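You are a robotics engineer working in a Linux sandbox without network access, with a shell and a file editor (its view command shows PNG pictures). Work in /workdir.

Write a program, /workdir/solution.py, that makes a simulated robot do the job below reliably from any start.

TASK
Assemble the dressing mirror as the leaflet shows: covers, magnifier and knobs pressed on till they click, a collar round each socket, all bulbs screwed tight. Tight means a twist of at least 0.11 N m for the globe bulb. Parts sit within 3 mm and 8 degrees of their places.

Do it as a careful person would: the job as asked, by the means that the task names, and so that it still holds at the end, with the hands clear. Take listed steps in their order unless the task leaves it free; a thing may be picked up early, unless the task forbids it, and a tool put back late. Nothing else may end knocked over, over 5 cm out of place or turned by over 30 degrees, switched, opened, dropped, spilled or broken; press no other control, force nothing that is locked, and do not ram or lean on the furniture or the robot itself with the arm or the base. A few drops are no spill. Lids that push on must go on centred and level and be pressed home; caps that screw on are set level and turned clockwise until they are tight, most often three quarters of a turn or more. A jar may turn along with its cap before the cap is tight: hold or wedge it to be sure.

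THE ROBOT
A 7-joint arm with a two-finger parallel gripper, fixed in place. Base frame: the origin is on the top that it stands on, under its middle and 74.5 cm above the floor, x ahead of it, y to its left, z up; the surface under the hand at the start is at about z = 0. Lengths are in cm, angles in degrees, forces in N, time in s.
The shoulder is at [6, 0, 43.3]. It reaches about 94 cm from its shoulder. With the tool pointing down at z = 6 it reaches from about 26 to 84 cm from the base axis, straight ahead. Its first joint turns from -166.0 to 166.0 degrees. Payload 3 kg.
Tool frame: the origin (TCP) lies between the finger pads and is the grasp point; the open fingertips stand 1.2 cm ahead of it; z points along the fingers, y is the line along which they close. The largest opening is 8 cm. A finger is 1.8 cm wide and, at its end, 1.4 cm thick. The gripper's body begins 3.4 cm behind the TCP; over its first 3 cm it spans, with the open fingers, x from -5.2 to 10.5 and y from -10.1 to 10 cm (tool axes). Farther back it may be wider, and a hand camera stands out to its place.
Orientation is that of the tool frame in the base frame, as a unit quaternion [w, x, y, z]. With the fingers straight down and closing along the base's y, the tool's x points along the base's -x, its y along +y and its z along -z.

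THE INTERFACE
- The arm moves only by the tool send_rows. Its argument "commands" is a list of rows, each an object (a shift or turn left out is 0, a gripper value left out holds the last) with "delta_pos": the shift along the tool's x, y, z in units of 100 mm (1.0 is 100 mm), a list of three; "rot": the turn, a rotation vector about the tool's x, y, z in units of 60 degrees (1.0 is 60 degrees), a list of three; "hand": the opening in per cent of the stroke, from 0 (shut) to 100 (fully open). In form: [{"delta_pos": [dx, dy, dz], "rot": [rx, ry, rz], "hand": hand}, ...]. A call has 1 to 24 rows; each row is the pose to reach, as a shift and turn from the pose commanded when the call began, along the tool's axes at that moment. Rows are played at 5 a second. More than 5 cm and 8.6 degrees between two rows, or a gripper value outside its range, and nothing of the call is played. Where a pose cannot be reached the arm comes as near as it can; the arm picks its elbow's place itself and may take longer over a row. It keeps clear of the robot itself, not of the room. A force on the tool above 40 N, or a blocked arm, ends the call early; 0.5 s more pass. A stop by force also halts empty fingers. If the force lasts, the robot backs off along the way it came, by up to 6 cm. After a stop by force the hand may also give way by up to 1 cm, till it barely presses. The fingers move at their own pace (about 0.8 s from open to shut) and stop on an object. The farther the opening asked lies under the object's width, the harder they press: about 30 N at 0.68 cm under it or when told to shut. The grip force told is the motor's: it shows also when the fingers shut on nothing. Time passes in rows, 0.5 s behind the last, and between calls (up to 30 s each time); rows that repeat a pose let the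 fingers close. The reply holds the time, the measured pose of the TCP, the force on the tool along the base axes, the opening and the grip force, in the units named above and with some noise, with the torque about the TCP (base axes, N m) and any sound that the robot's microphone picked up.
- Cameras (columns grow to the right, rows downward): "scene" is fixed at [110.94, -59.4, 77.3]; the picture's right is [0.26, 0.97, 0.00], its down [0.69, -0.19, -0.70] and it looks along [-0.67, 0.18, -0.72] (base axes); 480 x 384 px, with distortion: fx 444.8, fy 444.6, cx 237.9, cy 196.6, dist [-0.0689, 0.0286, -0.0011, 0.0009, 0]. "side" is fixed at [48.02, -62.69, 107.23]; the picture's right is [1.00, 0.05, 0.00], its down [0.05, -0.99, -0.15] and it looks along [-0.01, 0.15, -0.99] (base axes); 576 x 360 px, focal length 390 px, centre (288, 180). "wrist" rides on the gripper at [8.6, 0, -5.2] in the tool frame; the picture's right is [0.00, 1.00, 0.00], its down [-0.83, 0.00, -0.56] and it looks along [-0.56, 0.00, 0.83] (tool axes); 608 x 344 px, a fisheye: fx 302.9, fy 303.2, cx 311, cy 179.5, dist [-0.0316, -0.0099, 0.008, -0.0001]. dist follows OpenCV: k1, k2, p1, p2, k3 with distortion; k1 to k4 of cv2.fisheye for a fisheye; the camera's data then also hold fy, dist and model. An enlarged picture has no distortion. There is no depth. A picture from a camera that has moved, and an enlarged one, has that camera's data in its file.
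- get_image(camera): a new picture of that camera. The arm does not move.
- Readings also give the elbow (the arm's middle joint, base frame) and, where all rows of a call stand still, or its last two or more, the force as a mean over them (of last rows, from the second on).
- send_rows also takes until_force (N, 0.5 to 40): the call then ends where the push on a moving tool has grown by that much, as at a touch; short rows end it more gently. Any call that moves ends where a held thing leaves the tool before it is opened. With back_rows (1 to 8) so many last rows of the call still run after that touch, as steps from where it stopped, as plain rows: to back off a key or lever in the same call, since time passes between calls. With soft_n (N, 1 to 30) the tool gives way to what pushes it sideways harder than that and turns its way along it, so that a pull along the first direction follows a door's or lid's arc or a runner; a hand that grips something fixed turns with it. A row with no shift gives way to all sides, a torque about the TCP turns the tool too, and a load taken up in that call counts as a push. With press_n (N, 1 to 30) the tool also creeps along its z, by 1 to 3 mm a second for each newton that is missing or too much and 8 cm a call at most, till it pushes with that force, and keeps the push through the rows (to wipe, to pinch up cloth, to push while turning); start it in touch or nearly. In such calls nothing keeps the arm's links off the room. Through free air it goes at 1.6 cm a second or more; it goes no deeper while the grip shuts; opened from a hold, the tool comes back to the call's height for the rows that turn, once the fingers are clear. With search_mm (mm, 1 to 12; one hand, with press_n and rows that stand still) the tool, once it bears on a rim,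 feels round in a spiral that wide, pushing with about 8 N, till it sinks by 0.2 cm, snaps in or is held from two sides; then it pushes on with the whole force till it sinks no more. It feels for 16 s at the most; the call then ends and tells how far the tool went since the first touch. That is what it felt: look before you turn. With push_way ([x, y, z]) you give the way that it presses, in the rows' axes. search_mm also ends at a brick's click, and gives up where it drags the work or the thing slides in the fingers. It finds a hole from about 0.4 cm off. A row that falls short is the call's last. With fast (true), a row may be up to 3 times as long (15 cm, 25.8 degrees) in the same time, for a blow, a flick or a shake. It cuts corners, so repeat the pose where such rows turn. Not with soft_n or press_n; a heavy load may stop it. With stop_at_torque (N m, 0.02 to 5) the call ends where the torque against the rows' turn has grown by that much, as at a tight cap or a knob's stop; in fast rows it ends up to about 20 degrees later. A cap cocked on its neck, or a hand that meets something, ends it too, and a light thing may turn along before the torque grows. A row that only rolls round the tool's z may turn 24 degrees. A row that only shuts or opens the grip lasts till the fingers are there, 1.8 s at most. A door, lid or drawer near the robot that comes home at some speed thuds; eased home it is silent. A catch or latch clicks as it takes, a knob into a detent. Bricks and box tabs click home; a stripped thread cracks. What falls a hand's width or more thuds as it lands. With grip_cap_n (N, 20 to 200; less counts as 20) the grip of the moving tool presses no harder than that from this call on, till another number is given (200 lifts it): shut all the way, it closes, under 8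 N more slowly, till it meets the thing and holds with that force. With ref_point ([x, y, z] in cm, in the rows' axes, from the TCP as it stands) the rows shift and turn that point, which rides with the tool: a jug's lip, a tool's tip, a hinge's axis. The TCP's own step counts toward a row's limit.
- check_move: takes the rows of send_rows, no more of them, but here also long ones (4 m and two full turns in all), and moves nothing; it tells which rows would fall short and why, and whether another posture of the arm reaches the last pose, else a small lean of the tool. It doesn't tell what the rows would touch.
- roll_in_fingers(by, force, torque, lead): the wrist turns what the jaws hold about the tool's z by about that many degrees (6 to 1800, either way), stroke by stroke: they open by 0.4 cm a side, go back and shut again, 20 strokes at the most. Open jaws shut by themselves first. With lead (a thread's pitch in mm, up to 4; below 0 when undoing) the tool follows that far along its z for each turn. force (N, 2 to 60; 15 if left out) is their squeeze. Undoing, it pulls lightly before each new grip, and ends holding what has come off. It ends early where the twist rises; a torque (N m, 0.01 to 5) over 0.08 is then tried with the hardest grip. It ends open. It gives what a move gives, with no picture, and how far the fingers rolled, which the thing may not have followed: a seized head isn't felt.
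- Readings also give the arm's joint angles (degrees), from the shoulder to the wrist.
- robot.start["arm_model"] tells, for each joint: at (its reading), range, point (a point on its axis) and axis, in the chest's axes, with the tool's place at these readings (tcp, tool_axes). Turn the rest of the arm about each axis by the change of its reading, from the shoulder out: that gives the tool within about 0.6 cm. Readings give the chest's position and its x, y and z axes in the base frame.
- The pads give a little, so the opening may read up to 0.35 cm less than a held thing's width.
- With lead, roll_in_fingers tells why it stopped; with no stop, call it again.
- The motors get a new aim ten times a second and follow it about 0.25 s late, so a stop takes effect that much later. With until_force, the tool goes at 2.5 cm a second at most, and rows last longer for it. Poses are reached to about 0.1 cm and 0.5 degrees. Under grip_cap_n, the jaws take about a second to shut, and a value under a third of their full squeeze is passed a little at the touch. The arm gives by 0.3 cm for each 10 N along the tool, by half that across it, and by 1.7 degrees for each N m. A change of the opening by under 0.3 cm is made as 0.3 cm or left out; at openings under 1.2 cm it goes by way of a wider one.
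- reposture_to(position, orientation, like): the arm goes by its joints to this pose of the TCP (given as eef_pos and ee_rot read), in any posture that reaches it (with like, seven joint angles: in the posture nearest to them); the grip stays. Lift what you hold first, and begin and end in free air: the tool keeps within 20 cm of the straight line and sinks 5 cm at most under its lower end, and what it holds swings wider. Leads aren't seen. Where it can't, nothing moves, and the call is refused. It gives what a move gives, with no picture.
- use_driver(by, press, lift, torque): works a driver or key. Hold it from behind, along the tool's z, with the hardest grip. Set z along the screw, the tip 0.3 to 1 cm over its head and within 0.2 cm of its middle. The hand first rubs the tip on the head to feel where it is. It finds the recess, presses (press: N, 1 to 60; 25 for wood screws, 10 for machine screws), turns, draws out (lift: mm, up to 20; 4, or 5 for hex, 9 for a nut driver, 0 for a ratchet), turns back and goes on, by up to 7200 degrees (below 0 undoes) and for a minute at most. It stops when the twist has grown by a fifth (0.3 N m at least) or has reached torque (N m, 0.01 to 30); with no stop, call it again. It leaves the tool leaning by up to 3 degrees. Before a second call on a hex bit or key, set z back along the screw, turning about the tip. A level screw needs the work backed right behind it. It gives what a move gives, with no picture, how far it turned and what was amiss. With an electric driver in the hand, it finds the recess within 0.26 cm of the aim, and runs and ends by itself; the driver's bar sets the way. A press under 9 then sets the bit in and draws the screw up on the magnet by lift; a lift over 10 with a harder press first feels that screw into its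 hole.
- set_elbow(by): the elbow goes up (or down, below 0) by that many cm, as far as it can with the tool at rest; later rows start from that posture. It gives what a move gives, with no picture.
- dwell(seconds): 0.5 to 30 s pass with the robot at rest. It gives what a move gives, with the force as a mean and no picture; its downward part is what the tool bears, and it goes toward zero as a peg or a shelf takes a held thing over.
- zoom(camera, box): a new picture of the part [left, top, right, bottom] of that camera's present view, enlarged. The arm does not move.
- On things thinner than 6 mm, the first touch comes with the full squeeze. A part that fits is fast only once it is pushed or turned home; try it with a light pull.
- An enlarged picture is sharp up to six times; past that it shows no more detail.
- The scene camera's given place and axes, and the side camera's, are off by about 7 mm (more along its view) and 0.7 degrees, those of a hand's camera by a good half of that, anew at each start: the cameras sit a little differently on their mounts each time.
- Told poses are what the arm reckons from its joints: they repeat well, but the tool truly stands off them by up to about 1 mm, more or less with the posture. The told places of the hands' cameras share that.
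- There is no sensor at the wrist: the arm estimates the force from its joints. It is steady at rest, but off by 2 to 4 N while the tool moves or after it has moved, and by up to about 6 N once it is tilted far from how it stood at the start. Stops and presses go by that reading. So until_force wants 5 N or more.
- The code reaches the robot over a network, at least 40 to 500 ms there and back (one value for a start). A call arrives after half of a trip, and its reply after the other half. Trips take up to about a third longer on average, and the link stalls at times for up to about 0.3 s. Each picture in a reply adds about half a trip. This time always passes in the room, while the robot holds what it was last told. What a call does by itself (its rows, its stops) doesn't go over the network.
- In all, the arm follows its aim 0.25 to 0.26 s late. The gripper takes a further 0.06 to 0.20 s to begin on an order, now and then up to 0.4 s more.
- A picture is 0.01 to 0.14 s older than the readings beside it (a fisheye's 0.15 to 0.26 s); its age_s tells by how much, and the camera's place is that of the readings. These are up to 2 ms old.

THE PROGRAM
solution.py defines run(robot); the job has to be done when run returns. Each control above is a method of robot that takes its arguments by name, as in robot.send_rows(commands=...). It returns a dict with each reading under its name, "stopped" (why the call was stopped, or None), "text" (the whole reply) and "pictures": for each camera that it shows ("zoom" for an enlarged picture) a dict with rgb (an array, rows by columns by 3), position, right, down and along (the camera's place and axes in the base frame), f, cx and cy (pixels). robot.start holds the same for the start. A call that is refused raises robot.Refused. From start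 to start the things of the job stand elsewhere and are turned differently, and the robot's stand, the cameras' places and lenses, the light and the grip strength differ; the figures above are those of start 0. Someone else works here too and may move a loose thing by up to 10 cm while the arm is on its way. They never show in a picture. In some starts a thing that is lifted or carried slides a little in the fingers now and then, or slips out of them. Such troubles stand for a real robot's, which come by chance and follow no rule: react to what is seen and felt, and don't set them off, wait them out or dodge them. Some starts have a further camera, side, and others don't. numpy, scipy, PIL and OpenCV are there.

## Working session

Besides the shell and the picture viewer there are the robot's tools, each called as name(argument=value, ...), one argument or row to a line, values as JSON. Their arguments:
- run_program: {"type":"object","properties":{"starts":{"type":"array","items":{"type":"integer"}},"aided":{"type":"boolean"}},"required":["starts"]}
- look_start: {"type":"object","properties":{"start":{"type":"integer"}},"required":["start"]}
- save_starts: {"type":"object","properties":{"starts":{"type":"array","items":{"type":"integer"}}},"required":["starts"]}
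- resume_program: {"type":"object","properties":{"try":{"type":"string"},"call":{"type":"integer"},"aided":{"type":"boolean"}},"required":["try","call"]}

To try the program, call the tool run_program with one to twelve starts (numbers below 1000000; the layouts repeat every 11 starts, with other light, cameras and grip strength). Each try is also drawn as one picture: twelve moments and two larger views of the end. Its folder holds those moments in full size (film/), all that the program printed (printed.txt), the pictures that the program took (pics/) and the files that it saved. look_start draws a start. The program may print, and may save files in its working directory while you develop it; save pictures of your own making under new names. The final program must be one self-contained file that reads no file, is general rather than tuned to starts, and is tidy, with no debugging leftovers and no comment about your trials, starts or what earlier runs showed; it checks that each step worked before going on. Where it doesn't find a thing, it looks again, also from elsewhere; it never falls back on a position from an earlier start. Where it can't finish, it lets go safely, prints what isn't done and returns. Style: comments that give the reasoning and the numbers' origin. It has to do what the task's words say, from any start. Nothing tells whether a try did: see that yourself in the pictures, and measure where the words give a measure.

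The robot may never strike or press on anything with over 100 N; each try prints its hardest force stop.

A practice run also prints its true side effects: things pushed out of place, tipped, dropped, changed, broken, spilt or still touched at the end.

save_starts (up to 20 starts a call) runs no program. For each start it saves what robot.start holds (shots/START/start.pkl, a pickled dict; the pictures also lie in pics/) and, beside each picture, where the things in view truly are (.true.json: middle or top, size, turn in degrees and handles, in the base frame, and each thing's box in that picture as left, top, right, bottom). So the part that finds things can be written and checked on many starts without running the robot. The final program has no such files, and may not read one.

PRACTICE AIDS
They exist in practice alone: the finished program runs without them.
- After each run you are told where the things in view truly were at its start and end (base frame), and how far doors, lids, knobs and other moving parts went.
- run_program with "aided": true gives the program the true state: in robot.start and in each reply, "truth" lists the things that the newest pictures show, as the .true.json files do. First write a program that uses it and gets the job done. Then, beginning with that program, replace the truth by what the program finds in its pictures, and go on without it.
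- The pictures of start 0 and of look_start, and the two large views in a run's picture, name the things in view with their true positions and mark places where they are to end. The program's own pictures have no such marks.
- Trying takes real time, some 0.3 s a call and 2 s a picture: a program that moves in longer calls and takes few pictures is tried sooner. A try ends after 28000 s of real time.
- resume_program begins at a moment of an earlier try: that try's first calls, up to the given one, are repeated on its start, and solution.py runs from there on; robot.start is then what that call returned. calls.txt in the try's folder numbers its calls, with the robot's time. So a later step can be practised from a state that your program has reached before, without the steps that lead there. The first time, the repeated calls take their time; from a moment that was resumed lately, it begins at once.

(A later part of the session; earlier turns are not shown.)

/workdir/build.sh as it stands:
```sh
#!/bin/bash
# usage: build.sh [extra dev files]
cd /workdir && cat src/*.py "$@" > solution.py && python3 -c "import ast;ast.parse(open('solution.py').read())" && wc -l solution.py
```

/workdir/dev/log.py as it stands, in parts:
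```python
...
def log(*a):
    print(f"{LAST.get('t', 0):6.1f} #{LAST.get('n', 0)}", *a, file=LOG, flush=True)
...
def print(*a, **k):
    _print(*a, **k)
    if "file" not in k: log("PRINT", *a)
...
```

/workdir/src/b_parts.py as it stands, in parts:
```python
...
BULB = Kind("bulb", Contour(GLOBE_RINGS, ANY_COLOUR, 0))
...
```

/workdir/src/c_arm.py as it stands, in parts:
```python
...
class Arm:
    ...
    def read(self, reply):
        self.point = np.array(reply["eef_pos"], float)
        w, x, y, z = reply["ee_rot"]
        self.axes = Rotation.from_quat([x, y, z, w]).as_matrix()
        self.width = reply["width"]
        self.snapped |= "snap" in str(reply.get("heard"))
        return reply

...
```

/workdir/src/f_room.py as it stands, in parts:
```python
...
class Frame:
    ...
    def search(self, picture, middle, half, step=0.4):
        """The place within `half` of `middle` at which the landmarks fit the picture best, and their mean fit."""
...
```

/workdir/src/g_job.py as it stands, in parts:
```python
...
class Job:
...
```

run_program(
  starts=[0,3,4,7],
)

```text
start 0: the program ran to its end; ended at 495 s after 264 calls; force stops 0; side effects: none; picture: runs/012_start0/film.png
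truly, at the start (base frame, cm): dressing mirror frame middle [43.2, -38.5, 2.3], turned 0.0 degrees; socket collar middle [8.5, -36.3, 1.6], turned 0.0 degrees; socket collar middle [16.0, -36.3, 1.6], turned 0.0 degrees; socket collar middle [23.5, -36.3, 1.6], turned 0.0 degrees; socket collar middle [8.5, -29.7, 1.6], turned 0.0 degrees; socket collar middle [16.0, -29.7, 1.6], turned 0.0 degrees; socket collar middle [23.5, -29.7, 1.6], turned 0.0 degrees; globe bulb middle [65.5, -45.9, 4.5], turned -13.0 degrees; globe bulb middle [75.2, -48.0, 4.5], turned -13.0 degrees; globe bulb middle [67.2, -38.1, 4.5], turned -13.0 degrees; globe bulb middle [77.0, -40.2, 4.5], turned -13.0 degrees; globe bulb middle [68.9, -30.3, 4.5], turned -13.0 degrees; globe bulb middle [78.7, -32.4, 4.5], turned -13.0 degrees; dimmer knob middle [7.0, -42.7, 1.6], turned 0.0 degrees; dimmer knob middle [12.5, -42.7, 1.6], turned 0.0 degrees; screw cover middle [9.0, -48.0, 1.4], turned 0.0 degrees
truly, at the end (base frame, cm): dressing mirror frame middle [43.2, -38.5, 2.3], turned 0.0 degrees; socket collar middle [32.8, -46.2, 3.6], turned 0.0 degrees; socket collar middle [53.7, -38.4, 3.6], turned 0.0 degrees; socket collar middle [32.7, -38.5, 3.6], turned 0.0 degrees; socket collar middle [32.6, -30.8, 3.6], turned 0.0 degrees; socket collar middle [53.8, -46.2, 3.6], turned 0.0 degrees; socket collar middle [53.7, -30.6, 3.6], turned 0.0 degrees; globe bulb middle [65.5, -45.9, 4.5], turned -13.0 degrees; globe bulb middle [75.2, -48.0, 4.5], turned -13.0 degrees; globe bulb middle [67.2, -38.1, 4.5], turned -13.0 degrees; globe bulb middle [77.0, -40.2, 4.5], turned -13.0 degrees; globe bulb middle [68.9, -30.3, 4.5], turned -13.0 degrees; globe bulb middle [78.7,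 -32.4, 4.5], turned -13.0 degrees; dimmer knob middle [49.1, -47.1, 3.6], turned 0.0 degrees; dimmer knob middle [37.5, -47.1, 3.6], turned 0.0 degrees; screw cover middle [48.2, -29.9, 3.8], turned -1.0 degrees
Trying again: the cover is not where it was seen.
Trying again: the collar is not in the fingers.
Not fitted: 6 x bulb
real 605 sim 494.6

start 3: the program ran to its end; ended at 373 s after 252 calls; force stops 0; side effects: none; picture: runs/012_start3/film.png
truly, at the start (base frame, cm): dressing mirror frame middle [51.0, 18.9, 2.3], turned 48.0 degrees; socket collar middle [31.0, -11.4, 1.6], turned 43.0 degrees; socket collar middle [36.5, -6.3, 1.6], turned 43.0 degrees; socket collar middle [42.0, -1.2, 1.6], turned 43.0 degrees; socket collar middle [26.5, -6.6, 1.6], turned 43.0 degrees; socket collar middle [32.0, -1.5, 1.6], turned 43.0 degrees; socket collar middle [37.5, 3.6, 1.6], turned 43.0 degrees; globe bulb middle [75.3, 24.3, 4.5], turned 47.0 degrees; globe bulb middle [82.1, 31.7, 4.5], turned 47.0 degrees; globe bulb middle [69.4, 29.8, 4.5], turned 47.0 degrees; globe bulb middle [76.2, 37.1, 4.5], turned 47.0 degrees; globe bulb middle [63.5, 35.2, 4.5], turned 47.0 degrees; globe bulb middle [70.3, 42.5, 4.5], turned 47.0 degrees; dimmer knob middle [34.3, -17.2, 1.6], turned 43.0 degrees; dimmer knob middle [38.3, -13.4, 1.6], turned 43.0 degrees; screw cover middle [39.3, -19.7, 1.4], turned 43.0 degrees
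truly, at the end (base frame, cm): dressing mirror frame middle [50.9, 18.9, 2.3], turned 48.0 degrees; socket collar middle [49.8, 5.8, 3.6], turned 43.0 degrees; socket collar middle [63.7, 21.5, 3.6], turned 39.0 degrees; socket collar middle [44.0, 11.1, 3.6], turned 43.0 degrees; socket collar middle [57.9, 26.7, 3.6], turned 132.0 degrees; socket collar middle [52.1, 31.8, 3.6], turned 43.0 degrees; socket collar middle [38.1, 16.3, 3.6], turned 43.0 degrees; globe bulb middle [75.3, 24.3, 4.5], turned 47.0 degrees; globe bulb middle [82.1, 31.7, 4.5], turned 47.0 degrees; globe bulb middle [69.4, 29.8, 4.5], turned 47.0 degrees; globe bulb middle [76.2, 37.1, 4.5], turned 47.0 degrees; globe bulb middle [63.5, 35.2, 4.5], turned 47.0 degrees; globe bulb middle [70.3, 42.5, 4.5], turned 47.0 degrees; dimmer knob middle [61.2, 17.5, 3.6], turned 37.0 degrees; dimmer knob middle [53.5, 8.8, 3.6], turned 43.0 degrees; screw cover middle [47.9, 28.3, 3.8], turned 41.0 degrees
Trying again: the fingers met something beside the collar.
Not fitted: 6 x bulb
real 494 sim 372.6

start 4: the program ran to its end; ended at 412 s after 240 calls; force stops 0; side effects: none; picture: runs/012_start4/film.png
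truly, at the start (base frame, cm): dressing mirror frame middle [34.4, 43.8, 2.3], turned 89.0 degrees; socket collar middle [31.3, 8.5, 1.6], turned 90.0 degrees; socket collar middle [31.3, 16.0, 1.6], turned 90.0 degrees; socket collar middle [31.3, 23.5, 1.6], turned 90.0 degrees; socket collar middle [24.7, 8.5, 1.6], turned 90.0 degrees; socket collar middle [24.7, 16.0, 1.6], turned 90.0 degrees; socket collar middle [24.7, 23.5, 1.6], turned 90.0 degrees; globe bulb middle [44.0, 64.2, 4.5], turned 83.0 degrees; globe bulb middle [45.3, 74.1, 4.5], turned 83.0 degrees; globe bulb middle [36.1, 65.2, 4.5], turned 83.0 degrees; globe bulb middle [37.3, 75.1, 4.5], turned 83.0 degrees; globe bulb middle [28.1, 66.2, 4.5], turned 83.0 degrees; globe bulb middle [29.4, 76.1, 4.5], turned 83.0 degrees; dimmer knob middle [37.7, 7.0, 1.6], turned 90.0 degrees; dimmer knob middle [37.7, 12.5, 1.6], turned 90.0 degrees; screw cover middle [43.0, 9.0, 1.4], turned 90.0 degrees
truly, at the end (base frame, cm): dressing mirror frame middle [34.3, 43.7, 2.3], turned 89.0 degrees; socket collar middle [26.4, 33.3, 3.6], turned 90.0 degrees; socket collar middle [26.8, 54.3, 3.6], turned 90.0 degrees; socket collar middle [42.3, 54.1, 3.6], turned 90.0 degrees; socket collar middle [34.2, 33.2, 3.6], turned 0.0 degrees; socket collar middle [34.5, 54.3, 3.6], turned 0.0 degrees; socket collar middle [41.9, 33.1, 3.6], turned 0.0 degrees; globe bulb middle [44.0, 64.2, 4.5], turned 83.0 degrees; globe bulb middle [45.3, 74.1, 4.5], turned 83.0 degrees; globe bulb middle [36.1, 65.2, 4.5], turned 83.0 degrees; globe bulb middle [37.3, 75.1, 4.5], turned 83.0 degrees; globe bulb middle [28.1, 66.2, 4.5], turned 83.0 degrees; globe bulb middle [29.4, 76.1, 4.5], turned 83.0 degrees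; dimmer knob middle [43.0, 49.4, 3.6], turned 90.0 degrees; dimmer knob middle [42.8, 37.8, 3.6], turned 90.0 degrees; screw cover middle [25.8, 48.9, 3.8], turned 90.0 degrees
Not fitted: 6 x bulb
real 529 sim 411.6

start 7: the program ran to its end; ended at 413 s after 254 calls; force stops 0; side effects: none; picture: runs/012_start7/film.png
truly, at the start (base frame, cm): dressing mirror frame middle [39.9, -39.6, 2.3], turned -8.0 degrees; socket collar middle [3.5, -36.3, 1.6], turned 0.0 degrees; socket collar middle [11.0, -36.3, 1.6], turned 0.0 degrees; socket collar middle [18.5, -36.3, 1.6], turned 0.0 degrees; socket collar middle [3.5, -29.7, 1.6], turned 0.0 degrees; socket collar middle [11.0, -29.7, 1.6], turned 0.0 degrees; socket collar middle [18.5, -29.7, 1.6], turned 0.0 degrees; globe bulb middle [66.2, -50.8, 4.5], turned 4.0 degrees; globe bulb middle [76.1, -50.0, 4.5], turned 4.0 degrees; globe bulb middle [65.6, -42.8, 4.5], turned 4.0 degrees; globe bulb middle [75.5, -42.1, 4.5], turned 4.0 degrees; globe bulb middle [65.0, -34.8, 4.5], turned 4.0 degrees; globe bulb middle [74.9, -34.1, 4.5], turned 4.0 degrees; dimmer knob middle [2.0, -42.7, 1.6], turned 0.0 degrees; dimmer knob middle [7.5, -42.7, 1.6], turned 0.0 degrees; screw cover middle [4.0, -48.0, 1.4], turned 0.0 degrees
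truly, at the end (base frame, cm): dressing mirror frame middle [39.8, -39.5, 2.3], turned -9.0 degrees; socket collar middle [51.4, -33.5, 3.6], turned 6.0 degrees; socket collar middle [28.2, -45.6, 3.6], turned 0.0 degrees; socket collar middle [50.2, -41.2, 3.6], turned 8.0 degrees; socket collar middle [29.4, -37.9, 3.6], turned 0.0 degrees; socket collar middle [30.7, -30.2, 3.6], turned 0.0 degrees; socket collar middle [49.0, -48.9, 3.6], turned 0.0 degrees; globe bulb middle [66.2, -50.8, 4.5], turned 4.0 degrees; globe bulb middle [76.1, -50.0, 4.5], turned 4.0 degrees; globe bulb middle [65.6, -42.8, 4.5], turned 4.0 degrees; globe bulb middle [75.5, -42.1, 4.5], turned 4.0 degrees; globe bulb middle [65.0, -34.8, 4.5], turned 4.0 degrees; globe bulb middle [74.9, -34.1, 4.5], turned 4.0 degrees; dimmer knob middle [44.2, -48.9, 3.6], turned 0.0 degrees; dimmer knob middle [32.8, -47.1, 3.6], turned 1.0 degrees; screw cover middle [36.2, -30.2, 3.8], turned 1.0 degrees
Trying again: the arm was stopped on its way.
Not fitted: 6 x bulb
real 550 sim 412.4
```

```bash
cd /workdir && for s in 0 3 7; do echo "== $s"; grep -B6 -A3 "Trying" runs/012_start$s/log.txt | cut -c1-230; done
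```

```text
== 0
  35.5 #18 adjust [ 43.15 -38.49   0.12] 38 [ 0.35 -0.2  -0.8  -0.22 -0.56  0.01]
  42.1 #24 survey [ 71.15 -38.43] bul71 bul71 bul62 bul44 bul43 bul41
  52.7 #30 survey [ 15.15 -38.55] bul71 bul71 bul62 bul44 bul43 bul41 mag55 col64 col64 col64 col62 col58 col52 kno71 kno66 cov48 cov47
  52.7 #31 PLAN cover r 48.7 lean 0.0 turn 0
  61.3 #33 close cover [ 12.64 -46.15   0.  ] 0.07 moved [-1.63  1.8  -0.8 ]
  65.7 #39 survey [ 14.27 -47.95] bul71 bul71 bul62 bul44 bul43 bul41 col64 col62 col58 mag56 col64 col60 col59 kno71 kno61 cov47 cov41
  65.7 #39 PRINT Trying again: the cover is not where it was seen.
  72.4 #41 PLAN cover r 45.0 lean 0.0 turn 0
  76.2 #43 close cover [ 17.67 -43.39   0.8 ] 0.69 moved [0.1  0.05 0.  ]
  82.5 #45     send {'until_force': 7.0} p [ 17.64 -43.35   2.33] F [ 0.4 -0.4  0.9] w 3.04 ff 0.0    
--
 431.1 #229 seated collar [0.05 0.02] 0.57
 431.1 #230 PLAN collar r 29.8 lean 0.0 turn 0
 436.0 #232 close collar [  8.55 -29.64   0.8 ] 0.56 moved [0.16 0.01 0.  ]
 442.2 #234     send {'until_force': 7.0} p [  8.58 -29.69   2.37] F [-0.9  0.1  2.6] w 4.81 ff 0.0    
 444.2 #235     send {'grip_cap_n': 40} p [  8.58 -29.68   2.37] F [-1.   0.3  2.5] w 3.51 ff 30.2    
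 446.3 #236     send {} p [  8.59 -29.64   5.42] F [ 1.6  1.1 -0.1] w 0.0 ff 21.4  stopped in row 5: the held thing left the tool; the commanded pose is now the measured one  
 446.3 #236 PRINT Trying again: the collar is not in the fingers.
 453.2 #244 survey [  8.55 -29.67] bul71 bul71 bul62 bul44 bul43 bul41 col62
 458.6 #246 PLAN collar r 29.9 lean 0.0 turn 0
 462.9 #248 close collar [  8.54 -29.86   0.8 ] 0.55 moved [ 0.08 -0.01  0.  ]
== 3
 217.3 #148 lined (10.5, -7.8, 2.8) turn 0 lean 0.0 seat pose [63.7  21.5   4.42] off [ 0.05 -0.05] joints [ 35.  49. -14. 106.  23.  28. -43.]
 220.4 #149     send {'until_force': 6.0} p [63.71 21.45  4.52] F [-0.9 -0.9  0.7] w 3.45 ff 36.4  stopped in row 12: TOUCH  
 225.1 #153 seated collar [ 0.   -0.03] 0.58
 225.1 #154 PLAN collar r 21.5 lean 0.0 turn 0
 230.2 #156 close collar [26.44 -6.61  0.8 ] 0.48 moved [-0.02  0.01  0.  ]
 234.6 #158     send {'until_force': 7.0} p [26.42 -6.67  4.53] F [-1.4 -0.9  0.5] w 4.77 ff 0.2   SHORT 
 234.6 #158 PRINT Trying again: the fingers met something beside the collar.
 236.3 #160    check: would fall short: row 7, 8 (row 7: joint 6 at its end (1 is at the shoulder); short by 0.5 cm and 0.0 degrees;
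 236.3 #161    check: would fall short: row 13, 14 (row 13: joint 6 at its end (1 is at the shoulder); short by 0.5 cm and 0.0 degre
 236.3 #162 PLAN collar r 21.5 lean 0.0 turn -90
== 7
 210.1 #128 PLAN collar r 38.4 lean 0.0 turn 0
 214.1 #130 close collar [ 18.46 -36.3    0.8 ] 0.56 moved [-0.01 -0.03  0.  ]
 219.0 #132     send {'until_force': 7.0} p [ 18.42 -36.32   2.49] F [ 0.3  0.5 -0.9] w 4.79 ff 0.0    
 220.8 #133     send {'grip_cap_n': 40} p [ 18.42 -36.32   2.48] F [ 0.3  0.4 -0.9] w 3.47 ff 39.8    
 222.5 #134 held [-0.04  0.    1.68] joints [-69.  34.   3. 150.  23.  -4. -80.]
 223.9 #136     send {} p [ 20.71 -38.25   7.38] F [-1.1 -0.1 -1.6] w 0.0 ff 0.0  stopped in row 3: the held thing left the tool; the commanded pose is now the measured one  
 223.9 #136 PRINT Trying again: the arm was stopped on its way.
 229.3 #144 survey [ 20.7  -38.23] bul72 bul70 bul62 bul51 bul46 bul45 col63 col54 col68 col68 col61 col52
 233.1 #146 PLAN collar r 32.2 lean 0.0 turn 0
 236.7 #148 close collar [ 18.41 -29.7    0.8 ] 0.54 moved [-0.05  0.    0.  ]
```

```bash
cd /workdir && for s in 0 3 4 7; do echo "== $s"; grep -h " grip \[" runs/012_start$s/log.txt | sed 's/.*grip//' | tr -s ' ' | tr '\n' ';'; echo; grep -h "seated" runs/012_start$s/log.txt | sed 's/.*seated//' | tr -s ' '| tr '\n' ';'; echo; grep -h "snap\|search_mm" runs/012_start$s/log.txt | grep -o "{.*}" | tr -d "'a-z_:" | tr '\n' ' '; echo;  grep -h " adjust" runs/012_start$s/log.txt | sed 's/.*adjust//' | tr -s ' '| cut -c1-26| tr '\n' ';'; echo; done
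```

```text
== 0
 [-0.2 -0.99 5.34 0.02] 0.26; [-0.3 -0.91 10.37 -0.01] 0.21; [ 0.04 -0.01 0.5 0. ] 0.42; [-0.07 0.05 0.48 -0. ] 0.66; [-0.19 0.13 -1.3 -0.02] 0.58; [-0.23 0.17 -0.74 0.02] 0.39; [-0.18 0.11 -0.23 0. ] 0.41; [-0.08 0.08 -0.25 -0. ] 0.38; [-0.3 0.27 2.52 0. ] 0.31; [-0.1 0.05 -0.31 -0.01] 0.48; [-0.17 0.18 -0.53 -0. ] 0.37;
 cover [-0.01 -0.03] 0.39; cover [-0.02 0. ] 0.42; magnifier [0.03 0.01] 0.52; knob [ 0.03 -0.03] 0.66; knob [0. 0.01] 0.66; collar [-0.01 0. ] 0.53; collar [0. 0.02] 0.57; collar [-0.01 0.06] 0.58; collar [0.05 0.08] 0.55; collar [0.05 0.02] 0.57; collar [-0.01 -0.01] 0.58;
{ 23.0} { 23.0} { 23.0} { 15.0} { 23.0} 
 [ 43.43 -38.48 0.32] 5 ; [ 43.14 -38.49 0.31] 34 [; [ 43.15 -38.49 0.12] 38 [; [ 43.19 -38.46 0.14] 7 ; [ 43.21 -38.5 0.1 ] 4 ; [ 43.12 -38.46 0.13] 5 ; [ 43.18 -38.46 0.11] 5 ; [ 43.18 -38.48 0.15] 3 ; [ 43.15 -38.49 0.23] 4 ; [ 43.14 -38.53 0.32] 5 ; [ 43.15 -38.55 0.34] 3 ; [ 43.18 -38.47 0.08] 3 ; [ 43.16 -38.49 0.03] 4 ; [ 43.19 -38.5 0.19] 4 ;
== 3
 [-0.13 0.12 7.73 0.02] 0.31; [-0.72 -0.67 -8.35 -0.08] 0.16; [ 0.07 -0.08 1.46 -0. ] 0.27; [0. 0.02 1.03 0. ] 0.57; [ 0.06 -0.07 2.46 0.01] 0.4; [-0.02 0.13 0.4 0.01] 0.37; [-0.1 0.1 -0.19 -0.01] 0.3; [ 0.02 -0. 0.23 0. ] 0.39; [-0.33 0.33 1.35 -0.02] 0.28; [-0.02 -0.02 0.59 -0. ] 0.51; [ 0.02 0.04 0.27 -0. ] 0.52;
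 cover [0.01 0.01] 0.46; cover [-0.03 -0.02] 0.47; magnifier [-0.04 0.07] 0.51; knob [0. 0.] 0.61; knob [0.01 0.04] 0.62; collar [ 0. -0.03] 0.58; collar [-0.04 -0.05] 0.58; collar [ 0. -0.03] 0.62; collar [ 0.07 -0.03] 0.62; collar [0.05 0.07] 0.61; collar [-0.07 0.02] 0.63;
{ 23.0} { 23.0} { 23.0} { 6.0} { 23.0} 
 [50.4 18.78 47.74] 9 ; [50.91 18.86 48.27] 39 [-; [50.91 18.86 48.27] 40 [-; [50.9 18.86 48.35] 6 ; [50.92 18.9 48.22] 4 ; [50.9 18.82 48.23] 5 ; [50.87 18.88 48.25] 4 ; [50.87 18.85 48.25] 3 ; [50.88 18.84 48.28] 4 ; [50.87 18.86 48.25] 4 ; [50.88 18.8 48.34] 3 ; [50.86 18.86 48.26] 3 ; [50.88 18.82 48.11] 4 ; [50.87 18.89 48.24] 5 ;
== 4
 [-0.1 0.04 4.68 0. ] 0.4; [-0.04 0.02 -3.83 0.02] 0.51; [ 0.11 -0.04 0.29 -0. ] 0.47; [ 0. -0.02 0.71 0. ] 0.67; [-0.04 0.01 0.6 -0. ] 0.58; [-0.09 0.01 0.29 0.01] 0.42; [-0.16 0.02 -0.15 -0.01] 0.53; [-0.04 0.02 0.06 -0. ] 0.41; [-0.1 -0.01 0.3 -0.01] 0.49; [-0.14 0.02 -0.54 0. ] 0.34; [0.01 0.04 0.2 0. ] 0.51;
 cover [-0.01 0.04] 0.34; cover [ 0. -0.02] 0.38; magnifier [-0.01 0.02] 0.51; knob [-0.04 -0.02] 0.64; knob [0.01 0.07] 0.66; collar [0.04 0.01] 0.56; collar [0.01 0.11] 0.59; collar [0.01 0.04] 0.59; collar [0. 0.01] 0.58; collar [-0.01 0.03] 0.61; collar [ 0.01 -0.04] 0.61;
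{ 23.0} { 23.0} { 23.0} { 30.0} { 23.0} 
 [34.47 43.68 88.88] 9 ; [34.31 43.78 89.2 ] 35 [-; [34.31 43.78 89.17] 37 [-; [34.34 43.75 89.23] 7 ; [34.33 43.78 89.11] 4 ; [34.3 43.7 89.39] 5 ; [34.29 43.78 89.15] 5 ; [34.26 43.75 89.03] 3 ; [34.28 43.74 89.14] 4 ; [34.29 43.73 89.05] 4 ; [34.35 43.7 89.21] 3 ; [34.24 43.75 89.03] 3 ; [34.31 43.73 88.92] 4 ; [34.29 43.74 89.06] 4 ;
== 7
 [ -0.82 -0.54 -20.01 0.01] 0.2; [-0.04 0.06 -1.92 0.03] 0.47; [ 0.1 -0.02 -0.3 0. ] 0.33; [-0.09 0.04 -0.08 0. ] 0.63; [ 0.03 -0.04 1. 0.01] 0.54; [ 0.08 -0.02 0.4 0. ] 0.39; [ 0.06 -0.1 0.64 0.01] 0.32; [ 0.07 0.31 0.25 -0.01] 0.37; [ 0.15 -0.04 0.31 0.01] 0.24; [ 0.05 -0.09 0.6 -0. ] 0.4; [-0.03 -0.01 0.25 0. ] 0.36;
 cover [0.01 0.03] 0.37; cover [-0.02 -0.03] 0.4; magnifier [-0.03 0.07] 0.49; knob [-0.13 0.11] 0.62; knob [ 0.02 -0.02] 0.6; collar [ 0.01 -0.08] 0.54; collar [ 0.01 -0.04] 0.54; collar [ 0. -0.07] 0.56; collar [-0.03 -0.06] 0.55; collar [-0.03 -0.04] 0.58; collar [-0.02 -0.05] 0.57;
{ 10.0,  4} { 15.0} { 23.0} { 10.0,  4} { 15.0} { 15.0} 
 [ 39.76 -39.97 351.42] 9 ; [ 39.91 -39.61 351.53] 37; [ 39.91 -39.62 351.53] 38; [ 39.9 -39.66 351.49] 7 ; [ 39.91 -39.6 351.41] 4 ; [ 39.93 -39.62 351.5 ] 5 ; [ 39.88 -39.59 351.38] 5 ; [ 39.78 -39.52 351.07] 3 ; [ 39.78 -39.56 351.18] 4 ; [ 39.76 -39.55 351.19] 4 ; [ 39.76 -39.54 351.08] 3 ; [ 39.78 -39.51 351.03] 3 ; [ 39.75 -39.52 351.03] 4 ; [ 39.74 -39.51 351.01] 4 ;
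```

```bash
cd /workdir && for s in 0 3 4 7; do python3 - $s <<'E'
import re,sys
L=open(f'runs/012_start{sys.argv[1]}/log.txt').read().split('\n'); out=[]
for i,l in enumerate(L):
    if ' lined ' in l:
        z=float(re.search(r'seat pose \[([^\]]*)\]',l).group(1).split()[2]); p=float(re.search(r' p \[([^\]]*)\]',L[i+1]).group(1).split()[2]); out.append(f"{p-z:.2f}{'' if 'TOUCH' in L[i+1] else 'n'}")
print(sys.argv[1],' '.join(out))
E
done; grep -A8 "lined (-5.0" runs/012_start7/log.txt | cut -c1-330
cat > dev/onlybulb.py <<'E'
_fit = Job.fit
Job.fit = lambda s, kind, seat: _fit(s, kind, seat) if kind is BULB else None
E
./build.sh dev/log.py dev/onlybulb.py
```

```text
0 0.11 0.13 0.16 0.17 0.21 -0.03 0.01 -0.02 -0.02 0.00 -0.03
3 0.15 0.15 0.16 0.07 0.18 0.10 -0.03 -0.03 0.01 -0.02 -0.02
4 0.15 0.13 0.11 0.13 0.17 0.00n -0.03 -0.02n -0.02 -0.02 0.00
7 0.44 0.16 0.14 0.83 0.16 -0.01n -0.04 0.31 0.03n -0.02 -0.01
  69.5 #43 lined (-5.0, 8.6, 3.2) turn 0 lean 0.0 seat pose [ 36.22 -30.41   4.72] off [0.01 0.01] joints [-36.  35.  -3. 142.  32.   3. -62.]
  71.3 #44     send {'until_force': 6.0} p [ 36.17 -30.35   5.16] F [-0.2  1.4 -0.9] w 1.7 ff 39.7  stopped in row 5: TOUCH  
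  74.8 #45     send {'press_n': 10.0, 'search_mm': 4} p [ 36.17 -30.32   4.75] F [ 0.   0.9 -1.1] w 1.7 ff 39.3 snap stopped in row 6: it sank and bears again, or is held from two sides; the commanded pose is now the measured one  the tool went since the first touch: [-0.03, 0.05, -0.11] | heard: snap | stopped in row 6: it sank
  79.3 #49 seated cover [0.01 0.03] 0.37
  79.3 #50 PLAN cover r 48.0 lean 0.0 turn 0
  83.7 #52 close cover [  9.43 -47.97   0.8 ] 0.67 moved [-0.08 -0.05  0.  ]
  88.6 #54     send {'until_force': 7.0} p [  9.42 -48.02   2.36] F [-0.9  1.6 -1.4] w 2.99 ff 0.1    
  89.7 #55     send {'grip_cap_n': 40} p [  9.42 -48.02   2.37] F [-0.9  1.5 -1.2] w 1.7 ff 40.0    
  91.4 #56 held [-0.    0.    1.57] joints [-75.  39.  -6. 133.  26.   9. -97.]
1102 solution.py
```

run_program(
  starts=[0,3,6,7],
)

```text
start 0: the program ran to its end; ended at 780 s after 157 calls; force stops 0; side effects: none; picture: runs/013_start0/film.png
truly, at the start (base frame, cm): dressing mirror frame middle [43.2, -38.5, 2.3], turned 0.0 degrees; socket collar middle [8.5, -36.3, 1.6], turned 0.0 degrees; socket collar middle [16.0, -36.3, 1.6], turned 0.0 degrees; socket collar middle [23.5, -36.3, 1.6], turned 0.0 degrees; socket collar middle [8.5, -29.7, 1.6], turned 0.0 degrees; socket collar middle [16.0, -29.7, 1.6], turned 0.0 degrees; socket collar middle [23.5, -29.7, 1.6], turned 0.0 degrees; globe bulb middle [65.5, -45.9, 4.5], turned -13.0 degrees; globe bulb middle [75.2, -48.0, 4.5], turned -13.0 degrees; globe bulb middle [67.2, -38.1, 4.5], turned -13.0 degrees; globe bulb middle [77.0, -40.2, 4.5], turned -13.0 degrees; globe bulb middle [68.9, -30.3, 4.5], turned -13.0 degrees; globe bulb middle [78.7, -32.4, 4.5], turned -13.0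 degrees; dimmer knob middle [7.0, -42.7, 1.6], turned 0.0 degrees; dimmer knob middle [12.5, -42.7, 1.6], turned 0.0 degrees; screw cover middle [9.0, -48.0, 1.4], turned 0.0 degrees
truly, at the end (base frame, cm): dressing mirror frame middle [43.2, -38.3, 2.3], turned 0.0 degrees; socket collar middle [8.5, -36.3, 1.6], turned 0.0 degrees; socket collar middle [16.0, -36.3, 1.6], turned 0.0 degrees; socket collar middle [23.5, -36.3, 1.6], turned 0.0 degrees; socket collar middle [8.5, -29.7, 1.6], turned 0.0 degrees; socket collar middle [16.0, -29.7, 1.6], turned 0.0 degrees; globe bulb middle [32.7, -46.2, 6.5], turned -11.0 degrees; globe bulb middle [53.7, -46.1, 6.5], turned 25.0 degrees; globe bulb middle [32.7, -38.4, 6.5], turned -12.0 degrees; globe bulb middle [53.7, -38.3, 6.5], turned 20.0 degrees; globe bulb middle [32.6, -30.6, 6.5], turned -11.0 degrees; globe bulb middle [53.6, -30.5, 6.5], turned 15.0 degrees; dimmer knob middle [7.0, -42.7, 1.6], turned 0.0 degrees; dimmer knob middle [12.5, -42.7, 1.6], turned 0.0 degrees; screw cover middle [9.0, -48.0, 1.4], turned 0.0 degrees; screw cover middle [14.5, -48.0, 1.4], turned 0.0 degrees
Not fitted: 2 x cover, 1 x magnifier, 2 x knob, 6 x collar
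real 973 sim 779.3

start 3: the program ran to its end; ended at 730 s after 159 calls; force stops 0; side effects: none; picture: runs/013_start3/film.png
truly, at the start (base frame, cm): dressing mirror frame middle [51.0, 18.9, 2.3], turned 48.0 degrees; socket collar middle [31.0, -11.4, 1.6], turned 43.0 degrees; socket collar middle [36.5, -6.3, 1.6], turned 43.0 degrees; socket collar middle [42.0, -1.2, 1.6], turned 43.0 degrees; socket collar middle [26.5, -6.6, 1.6], turned 43.0 degrees; socket collar middle [32.0, -1.5, 1.6], turned 43.0 degrees; socket collar middle [37.5, 3.6, 1.6], turned 43.0 degrees; globe bulb middle [75.3, 24.3, 4.5], turned 47.0 degrees; globe bulb middle [82.1, 31.7, 4.5], turned 47.0 degrees; globe bulb middle [69.4, 29.8, 4.5], turned 47.0 degrees; globe bulb middle [76.2, 37.1, 4.5], turned 47.0 degrees; globe bulb middle [63.5, 35.2, 4.5], turned 47.0 degrees; globe bulb middle [70.3, 42.5, 4.5], turned 47.0 degrees; dimmer knob middle [34.3, -17.2, 1.6], turned 43.0 degrees; dimmer knob middle [38.3, -13.4, 1.6], turned 43.0 degrees; screw cover middle [39.3, -19.7, 1.4], turned 43.0 degrees
truly, at the end (base frame, cm): dressing mirror frame middle [51.0, 18.9, 2.3], turned 48.0 degrees; socket collar middle [31.0, -11.4, 1.6], turned 43.0 degrees; socket collar middle [36.5, -6.3, 1.6], turned 43.0 degrees; socket collar middle [42.0, -1.2, 1.6], turned 43.0 degrees; socket collar middle [26.5, -6.6, 1.6], turned 43.0 degrees; socket collar middle [32.0, -1.5, 1.6], turned 43.0 degrees; socket collar middle [37.5, 3.6, 1.6], turned 43.0 degrees; globe bulb middle [49.8, 5.9, 6.5], turned 49.0 degrees; globe bulb middle [63.8, 21.5, 6.5], turned 76.0 degrees; globe bulb middle [44.0, 11.0, 6.5], turned 50.0 degrees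; globe bulb middle [58.0, 26.7, 6.5], turned 71.0 degrees; globe bulb middle [38.2, 16.2, 6.5], turned 49.0 degrees; globe bulb middle [52.1, 31.9, 6.5], turned 50.0 degrees; dimmer knob middle [34.3, -17.2, 1.6], turned 43.0 degrees; dimmer knob middle [38.3, -13.4, 1.6], turned 43.0 degrees; screw cover middle [39.3, -19.7, 1.4], turned 43.0 degrees
Not fitted: 2 x cover, 1 x magnifier, 2 x knob, 6 x collar
real 914 sim 730.4

start 6: the program ran to its end; ended at 733 s after 172 calls; force stops 0; side effects: none; picture: runs/013_start6/film.png
truly, at the start (base frame, cm): dressing mirror frame middle [44.6, -33.3, 2.3], turned 6.0 degrees; socket collar middle [8.5, -31.3, 1.6], turned 0.0 degrees; socket collar middle [16.0, -31.3, 1.6], turned 0.0 degrees; socket collar middle [23.5, -31.3, 1.6], turned 0.0 degrees; socket collar middle [8.5, -24.7, 1.6], turned 0.0 degrees; socket collar middle [16.0, -24.7, 1.6], turned 0.0 degrees; socket collar middle [23.5, -24.7, 1.6], turned 0.0 degrees; globe bulb middle [71.8, -43.7, 4.5], turned 12.0 degrees; globe bulb middle [81.6, -41.7, 4.5], turned 12.0 degrees; globe bulb middle [70.2, -35.8, 4.5], turned 12.0 degrees; globe bulb middle [80.0, -33.9, 4.5], turned 12.0 degrees; globe bulb middle [68.6, -28.0, 4.5], turned 12.0 degrees; globe bulb middle [78.4, -26.0, 4.5], turned 12.0 degrees; dimmer knob middle [7.0, -37.7, 1.6], turned 0.0 degrees; dimmer knob middle [12.5, -37.7, 1.6], turned 0.0 degrees; screw cover middle [9.0, -43.0, 1.4], turned 0.0 degrees
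truly, at the end (base frame, cm): dressing mirror frame middle [44.5, -33.2, 2.3], turned 6.0 degrees; socket collar middle [8.5, -31.3, 1.6], turned 0.0 degrees; socket collar middle [16.0, -31.3, 1.6], turned 0.0 degrees; socket collar middle [23.5, -31.3, 1.6], turned 0.0 degrees; socket collar middle [8.5, -24.7, 1.6], turned 0.0 degrees; socket collar middle [16.0, -24.7, 1.6], turned 0.0 degrees; socket collar middle [23.5, -24.7, 1.6], turned 0.0 degrees; globe bulb middle [54.2, -24.4, 6.5], turned 54.0 degrees; globe bulb middle [55.8, -40.0, 6.5], turned 49.0 degrees; globe bulb middle [34.1, -34.3, 6.5], turned 13.0 degrees; globe bulb middle [55.0, -32.2, 6.5], turned 44.0 degrees; globe bulb middle [33.3, -26.5, 6.5], turned 13.0 degrees; globe bulb middle [34.9, -42.0, 6.5], turned 12.0 degrees; dimmer knob middle [7.0, -37.7, 1.6], turned 0.0 degrees; dimmer knob middle [12.5, -37.7, 1.6], turned 0.0 degrees; screw cover middle [9.0, -43.0, 1.4], turned 0.0 degrees
Not fitted: 2 x cover, 1 x magnifier, 2 x knob, 6 x collar
real 934 sim 733.0

start 7: the program ran to its end; ended at 746 s after 165 calls; force stops 0; side effects: none; picture: runs/013_start7/film.png
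truly, at the start (base frame, cm): dressing mirror frame middle [39.9, -39.6, 2.3], turned -8.0 degrees; socket collar middle [3.5, -36.3, 1.6], turned 0.0 degrees; socket collar middle [11.0, -36.3, 1.6], turned 0.0 degrees; socket collar middle [18.5, -36.3, 1.6], turned 0.0 degrees; socket collar middle [3.5, -29.7, 1.6], turned 0.0 degrees; socket collar middle [11.0, -29.7, 1.6], turned 0.0 degrees; socket collar middle [18.5, -29.7, 1.6], turned 0.0 degrees; globe bulb middle [66.2, -50.8, 4.5], turned 4.0 degrees; globe bulb middle [76.1, -50.0, 4.5], turned 4.0 degrees; globe bulb middle [65.6, -42.8, 4.5], turned 4.0 degrees; globe bulb middle [75.5, -42.1, 4.5], turned 4.0 degrees; globe bulb middle [65.0, -34.8, 4.5], turned 4.0 degrees; globe bulb middle [74.9, -34.1, 4.5], turned 4.0 degrees; dimmer knob middle [2.0, -42.7, 1.6], turned 0.0 degrees; dimmer knob middle [7.5, -42.7, 1.6], turned 0.0 degrees; screw cover middle [4.0, -48.0, 1.4], turned 0.0 degrees
truly, at the end (base frame, cm): dressing mirror frame middle [39.8, -39.5, 2.3], turned -8.0 degrees; socket collar middle [3.5, -36.3, 1.6], turned 0.0 degrees; socket collar middle [11.0, -36.3, 1.6], turned 0.0 degrees; socket collar middle [18.5, -36.3, 1.6], turned 0.0 degrees; socket collar middle [3.5, -29.7, 1.6], turned 0.0 degrees; socket collar middle [11.0, -29.7, 1.6], turned 0.0 degrees; socket collar middle [18.5, -29.7, 1.6], turned 0.0 degrees; globe bulb middle [51.3, -33.2, 6.5], turned 37.0 degrees; globe bulb middle [49.0, -48.7, 6.5], turned 34.0 degrees; globe bulb middle [29.4, -38.0, 6.5], turned 5.0 degrees; globe bulb middle [50.1, -41.0, 6.5], turned 30.0 degrees; globe bulb middle [30.5, -30.2, 6.5], turned 5.0 degrees; globe bulb middle [28.2, -45.7, 6.5], turned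 4.0 degrees; dimmer knob middle [2.0, -42.7, 1.6], turned 0.0 degrees; dimmer knob middle [7.5, -42.7, 1.6], turned 0.0 degrees; screw cover middle [4.0, -48.0, 1.4], turned 0.0 degrees
Not fitted: 2 x cover, 1 x magnifier, 2 x knob, 6 x collar
real 954 sim 745.9
```

```bash
cd /workdir; tail -32 runs/013_start6/log.txt | cut -c1-260
```

```text
 607.0 #133    check: would fall short: row 10, 11, 12 (row 10: the arm is stretched; short by 3.0 cm and 4.0 degrees; no clear post
 607.0 #134    check: would fall short: row 10, 11, 12 (row 10: the arm is stretched; short by 3.1 cm and 4.0 degrees; no clear post
 607.0 #135    check: would fall short: row 11, 12, 13 (row 11: the arm is stretched; short by 3.1 cm and 4.0 degrees; no clear post
 607.0 #136    check: would fall short: row 11, 12 (row 11: the arm is stretched; short by 4.4 cm and 0.0 degrees; no clear posture 
 607.0 #137    check: would fall short: row 11, 12 (row 11: the arm is stretched; short by 4.6 cm and 0.0 degrees; no clear posture 
 607.0 #138    check: would fall short: row 12, 13 (row 12: the arm is stretched; short by 4.6 cm and 0.0 degrees; no clear posture 
 607.0 #139    check: would fall short: row 11 (row 11: the arm is stretched; short by 1.7 cm and 0.0 degrees; another posture of th
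 607.0 #140    check: would fall short: row 11 (row 11: the arm is stretched; short by 2.0 cm and 0.0 degrees; another posture of th
 607.0 #141    check: would fall short: row 12 (row 12: the arm is stretched; short by 2.0 cm and 0.0 degrees; another posture of th
 607.0 #142    check: would fall short: row 11 (row 11: joint 2 at its end (1 is at the shoulder); short by 0.6 cm and 0.0 degrees; 
 607.0 #143    check: would fall short: row 11 (row 11: the arm is stretched; short by 0.7 cm and 0.0 degrees; another posture of th
 607.0 #144    check: would fall short: row 12 (row 12: joint 2 at its end (1 is at the shoulder); short by 0.7 cm and 0.0 degrees; 
 607.0 #145    check: would fall short: row 10, 11, 12 (row 10: the arm is stretched; short by 3.0 cm and 4.0 degrees; no clear post
 607.0 #146    check: would fall short: row 10, 11, 12 (row 10: the arm is stretched; short by 3.1 cm and 4.0 degrees; no clear post
 607.0 #147    check: would fall short: row 11, 12, 13 (row 11: the arm is stretched; short by 3.1 cm and 4.0 degrees; no clear post
 607.0 #148    check: would fall short: row 11, 12 (row 11: the arm is stretched; short by 3.8 cm and 0.0 degrees; no clear posture 
 607.0 #149    check: would fall short: row 11, 12 (row 11: the arm is stretched; short by 4.0 cm and 0.0 degrees; no clear posture 
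 607.0 #150    check: would fall short: row 12, 13 (row 12: the arm is stretched; short by 4.0 cm and 0.0 degrees; no clear posture 
 607.0 #151 PLAN bulb r 86.4 lean 33.0 turn -34
 611.7 #153 close bulb [ 81.64 -41.73   0.8 ] 0.49 moved [0.03 0.01 0.  ]
 618.3 #155     send {'until_force': 7.0} p [ 81.59 -41.69   6.45] F [-1.   1.3 -1.5] w 5.75 ff 0.0    
 619.7 #156     send {'grip_cap_n': 25} p [ 81.59 -41.67   6.41] F [-1.2 -0.1 -0.5] w 4.34 ff 25.0    
 621.2 #157 held [ 2.99 -0.    4.75] joints [-28.  83.  -2.  45.   4.  19.  -2.]
 624.4 #160 adjust [ 44.59 -33.23   5.65] 3 
 627.2 #162 grip [-0.09 -0.01  1.59 -5.04] 0.22
 629.2 #163 lined (10.5, -7.8, 2.8) turn 0 lean 33.0 seat pose [ 55.73 -39.97   8.41] off [0.07 0.02] joints [-79.  54.  37. 117.   3.   0. -68.]
 631.4 #164     send {'until_force': 6.0} p [ 55.75 -39.98   9.26] F [-1.4  1.6 -2. ] w 4.34 ff 24.3  stopped in row 8: TOUCH  
 702.9 #167     roll {'by': 1300, 'force': 15, 'torque': 0.3, 'lead': 2.8} p [ 55.79 -39.97   8.12] F [ 0.2  1.4 -1.1] w 6.63 ff 0.1    fingers rolled: 1070.0 | strokes: 7
 727.0 #168     roll {'by': 1300, 'force': 15, 'torque': 0.3, 'lead': 2.8} p [ 55.83 -40.01   8.03] F [-0.8  1.   0. ] w 6.55 ff 0.0  the twist at the wrist rose to the torque asked for  fingers rolled: 2.0 | strokes: 2
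 730.8 #171 seated bulb [ 0.01 -0.01] 0.5
 733.0 #172 PRINT Not fitted: 2 x cover, 1 x magnifier, 2 x knob, 6 x collar
 733.0 #172 PRINT real 934 sim 733.0
```

```bash
cd /workdir && for s in 0 3 6 7; do echo "== $s"; grep -h "PLAN" runs/013_start$s/log.txt | sed 's/.*PLAN bulb//' | tr '\n' ';'; echo; grep -h " grip \[" runs/013_start$s/log.txt | sed 's/.*grip//' | tr -s ' ' | tr '\n' ';'; echo; grep -h "seated" runs/013_start$s/log.txt | sed 's/.*seated bulb//' | tr -s ' '| tr '\n' ';'; echo; python3 - $s <<'E'
import re,sys
L=open(f'runs/013_start{sys.argv[1]}/log.txt').read().split('\n'); out=[]
for i,l in enumerate(L):
    if ' lined ' in l:
        z=float(re.search(r'seat pose \[([^\]]*)\]',l).group(1).split()[2]); p=float(re.search(r' p \[([^\]]*)\]',L[i+1]).group(1).split()[2]); out.append(f"{p-z:.2f}{'S' if 'search' in L[i+2] else ''}")
print(' '.join(out))
E
done
```

```text
== 0
 r 69.8 lean 0.0 turn 0; r 72.0 lean 0.0 turn 0; r 75.1 lean 0.0 turn 0; r 79.5 lean 15.0 turn -24; r 81.5 lean 15.0 turn -30; r 84.2 lean 25.0 turn -35;
 [-0.09 0.03 19.68 -1.01] 0.39; [-0.01 0.02 18.38 -0.39] 0.45; [-0.23 0.08 -1.93 0.33] 0.42; [-0.24 0.06 -2.35 -0.56] 0.35; [-0.15 0.07 -3.37 -0.43] 0.37; [-0.2 0.08 -2.88 -0.21] 0.32;
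 [-0.03 -0.02] 0.48; [-0.03 0.02] 0.45; [-0.09 0.01] 0.48; [0.03 0.01] 0.52; [0.05 0.04] 0.52; [0.07 0.02] 0.51;
0.87 0.92 0.89 0.91 0.96 0.90
== 3
 r 67.4 lean 0.0 turn 0; r 70.0 lean 0.0 turn 0; r 73.4 lean 0.0 turn 0; r 77.0 lean 0.0 turn 0; r 79.3 lean 15.0 turn -21; r 82.4 lean 25.0 turn -26;
 [-0.03 0.02 19.3 0.55] 0.45; [-0.04 -0.01 -3.09 -0.73] 0.44; [ 0.03 0.01 18.57 0.35] 0.47; [-0.1 -0. 19.72 0.83] 0.47; [-0.17 -0.01 -3.58 -0.39] 0.36; [-0.14 -0.08 -3.58 -0.56] 0.38;
 [0.06 0.05] 0.52; [ 0. -0.04] 0.47; [-0.01 -0.05] 0.52; [0.11 0.02] 0.61; [0.08 0.06] 0.51; [0.08 0.04] 0.51;
0.87 0.90 0.94 0.94 0.90 0.82
== 6
 r 68.6 lean 0.0 turn 0; r 73.6 lean 0.0 turn 0; r 77.0 lean 0.0 turn 0; r 79.0 lean 15.0 turn -39; r 81.4 lean 15.0 turn -30; r 86.4 lean 33.0 turn -34;
 [ 0.04 -0.03 17.83 0.08] 0.43; [ 0.02 -0.05 18.01 -0. ] 0.46; [-0. -0.03 -3.03 0.45] 0.41; [-0.11 0.03 -3.02 0.77] 0.37; [-0.06 -0.02 -3.24 0.44] 0.39; [-0.09 -0.01 1.59 -5.04] 0.22;
 [-0.07 0. ] 0.54; [-0.01 -0.03] 0.59; [-0.12 -0.01] 0.56; [0.01 0.08] 0.53; [0.03 0.01] 0.53; [ 0.01 -0.01] 0.5;
0.87 0.90 0.87 0.93 0.88 0.85
== 7
 r 68.4 lean 0.0 turn 0; r 73.3 lean 0.0 turn 0; r 76.9 lean 0.0 turn 0; r 78.7 lean 15.0 turn -392; r 81.2 lean 15.0 turn -383; r 86.1 lean 40.0 turn -387;
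 [ 0.02 0.01 16.04 0.03] 0.41; [-0. -0. 18.53 -0.71] 0.45; [ 0.29 0.29 10.61 0.49] 0.4; [-0.04 0.01 -3.75 0.68] 0.37; [-0.02 0.07 -7.42 1.47] 0.42; [ 0.06 -0.04 -3.02 6.41] 0.31;
 [-0.03 -0.03] 0.49; [-0.03 -0.04] 0.52; [-0.15 -0.05] 0.51; [ 0.05 -0.02] 0.49; [-0.03 0.11] 0.52; [0.05 0.02] 0.56;
0.91 0.91 1.82S 0.91 1.55S 0.91
```

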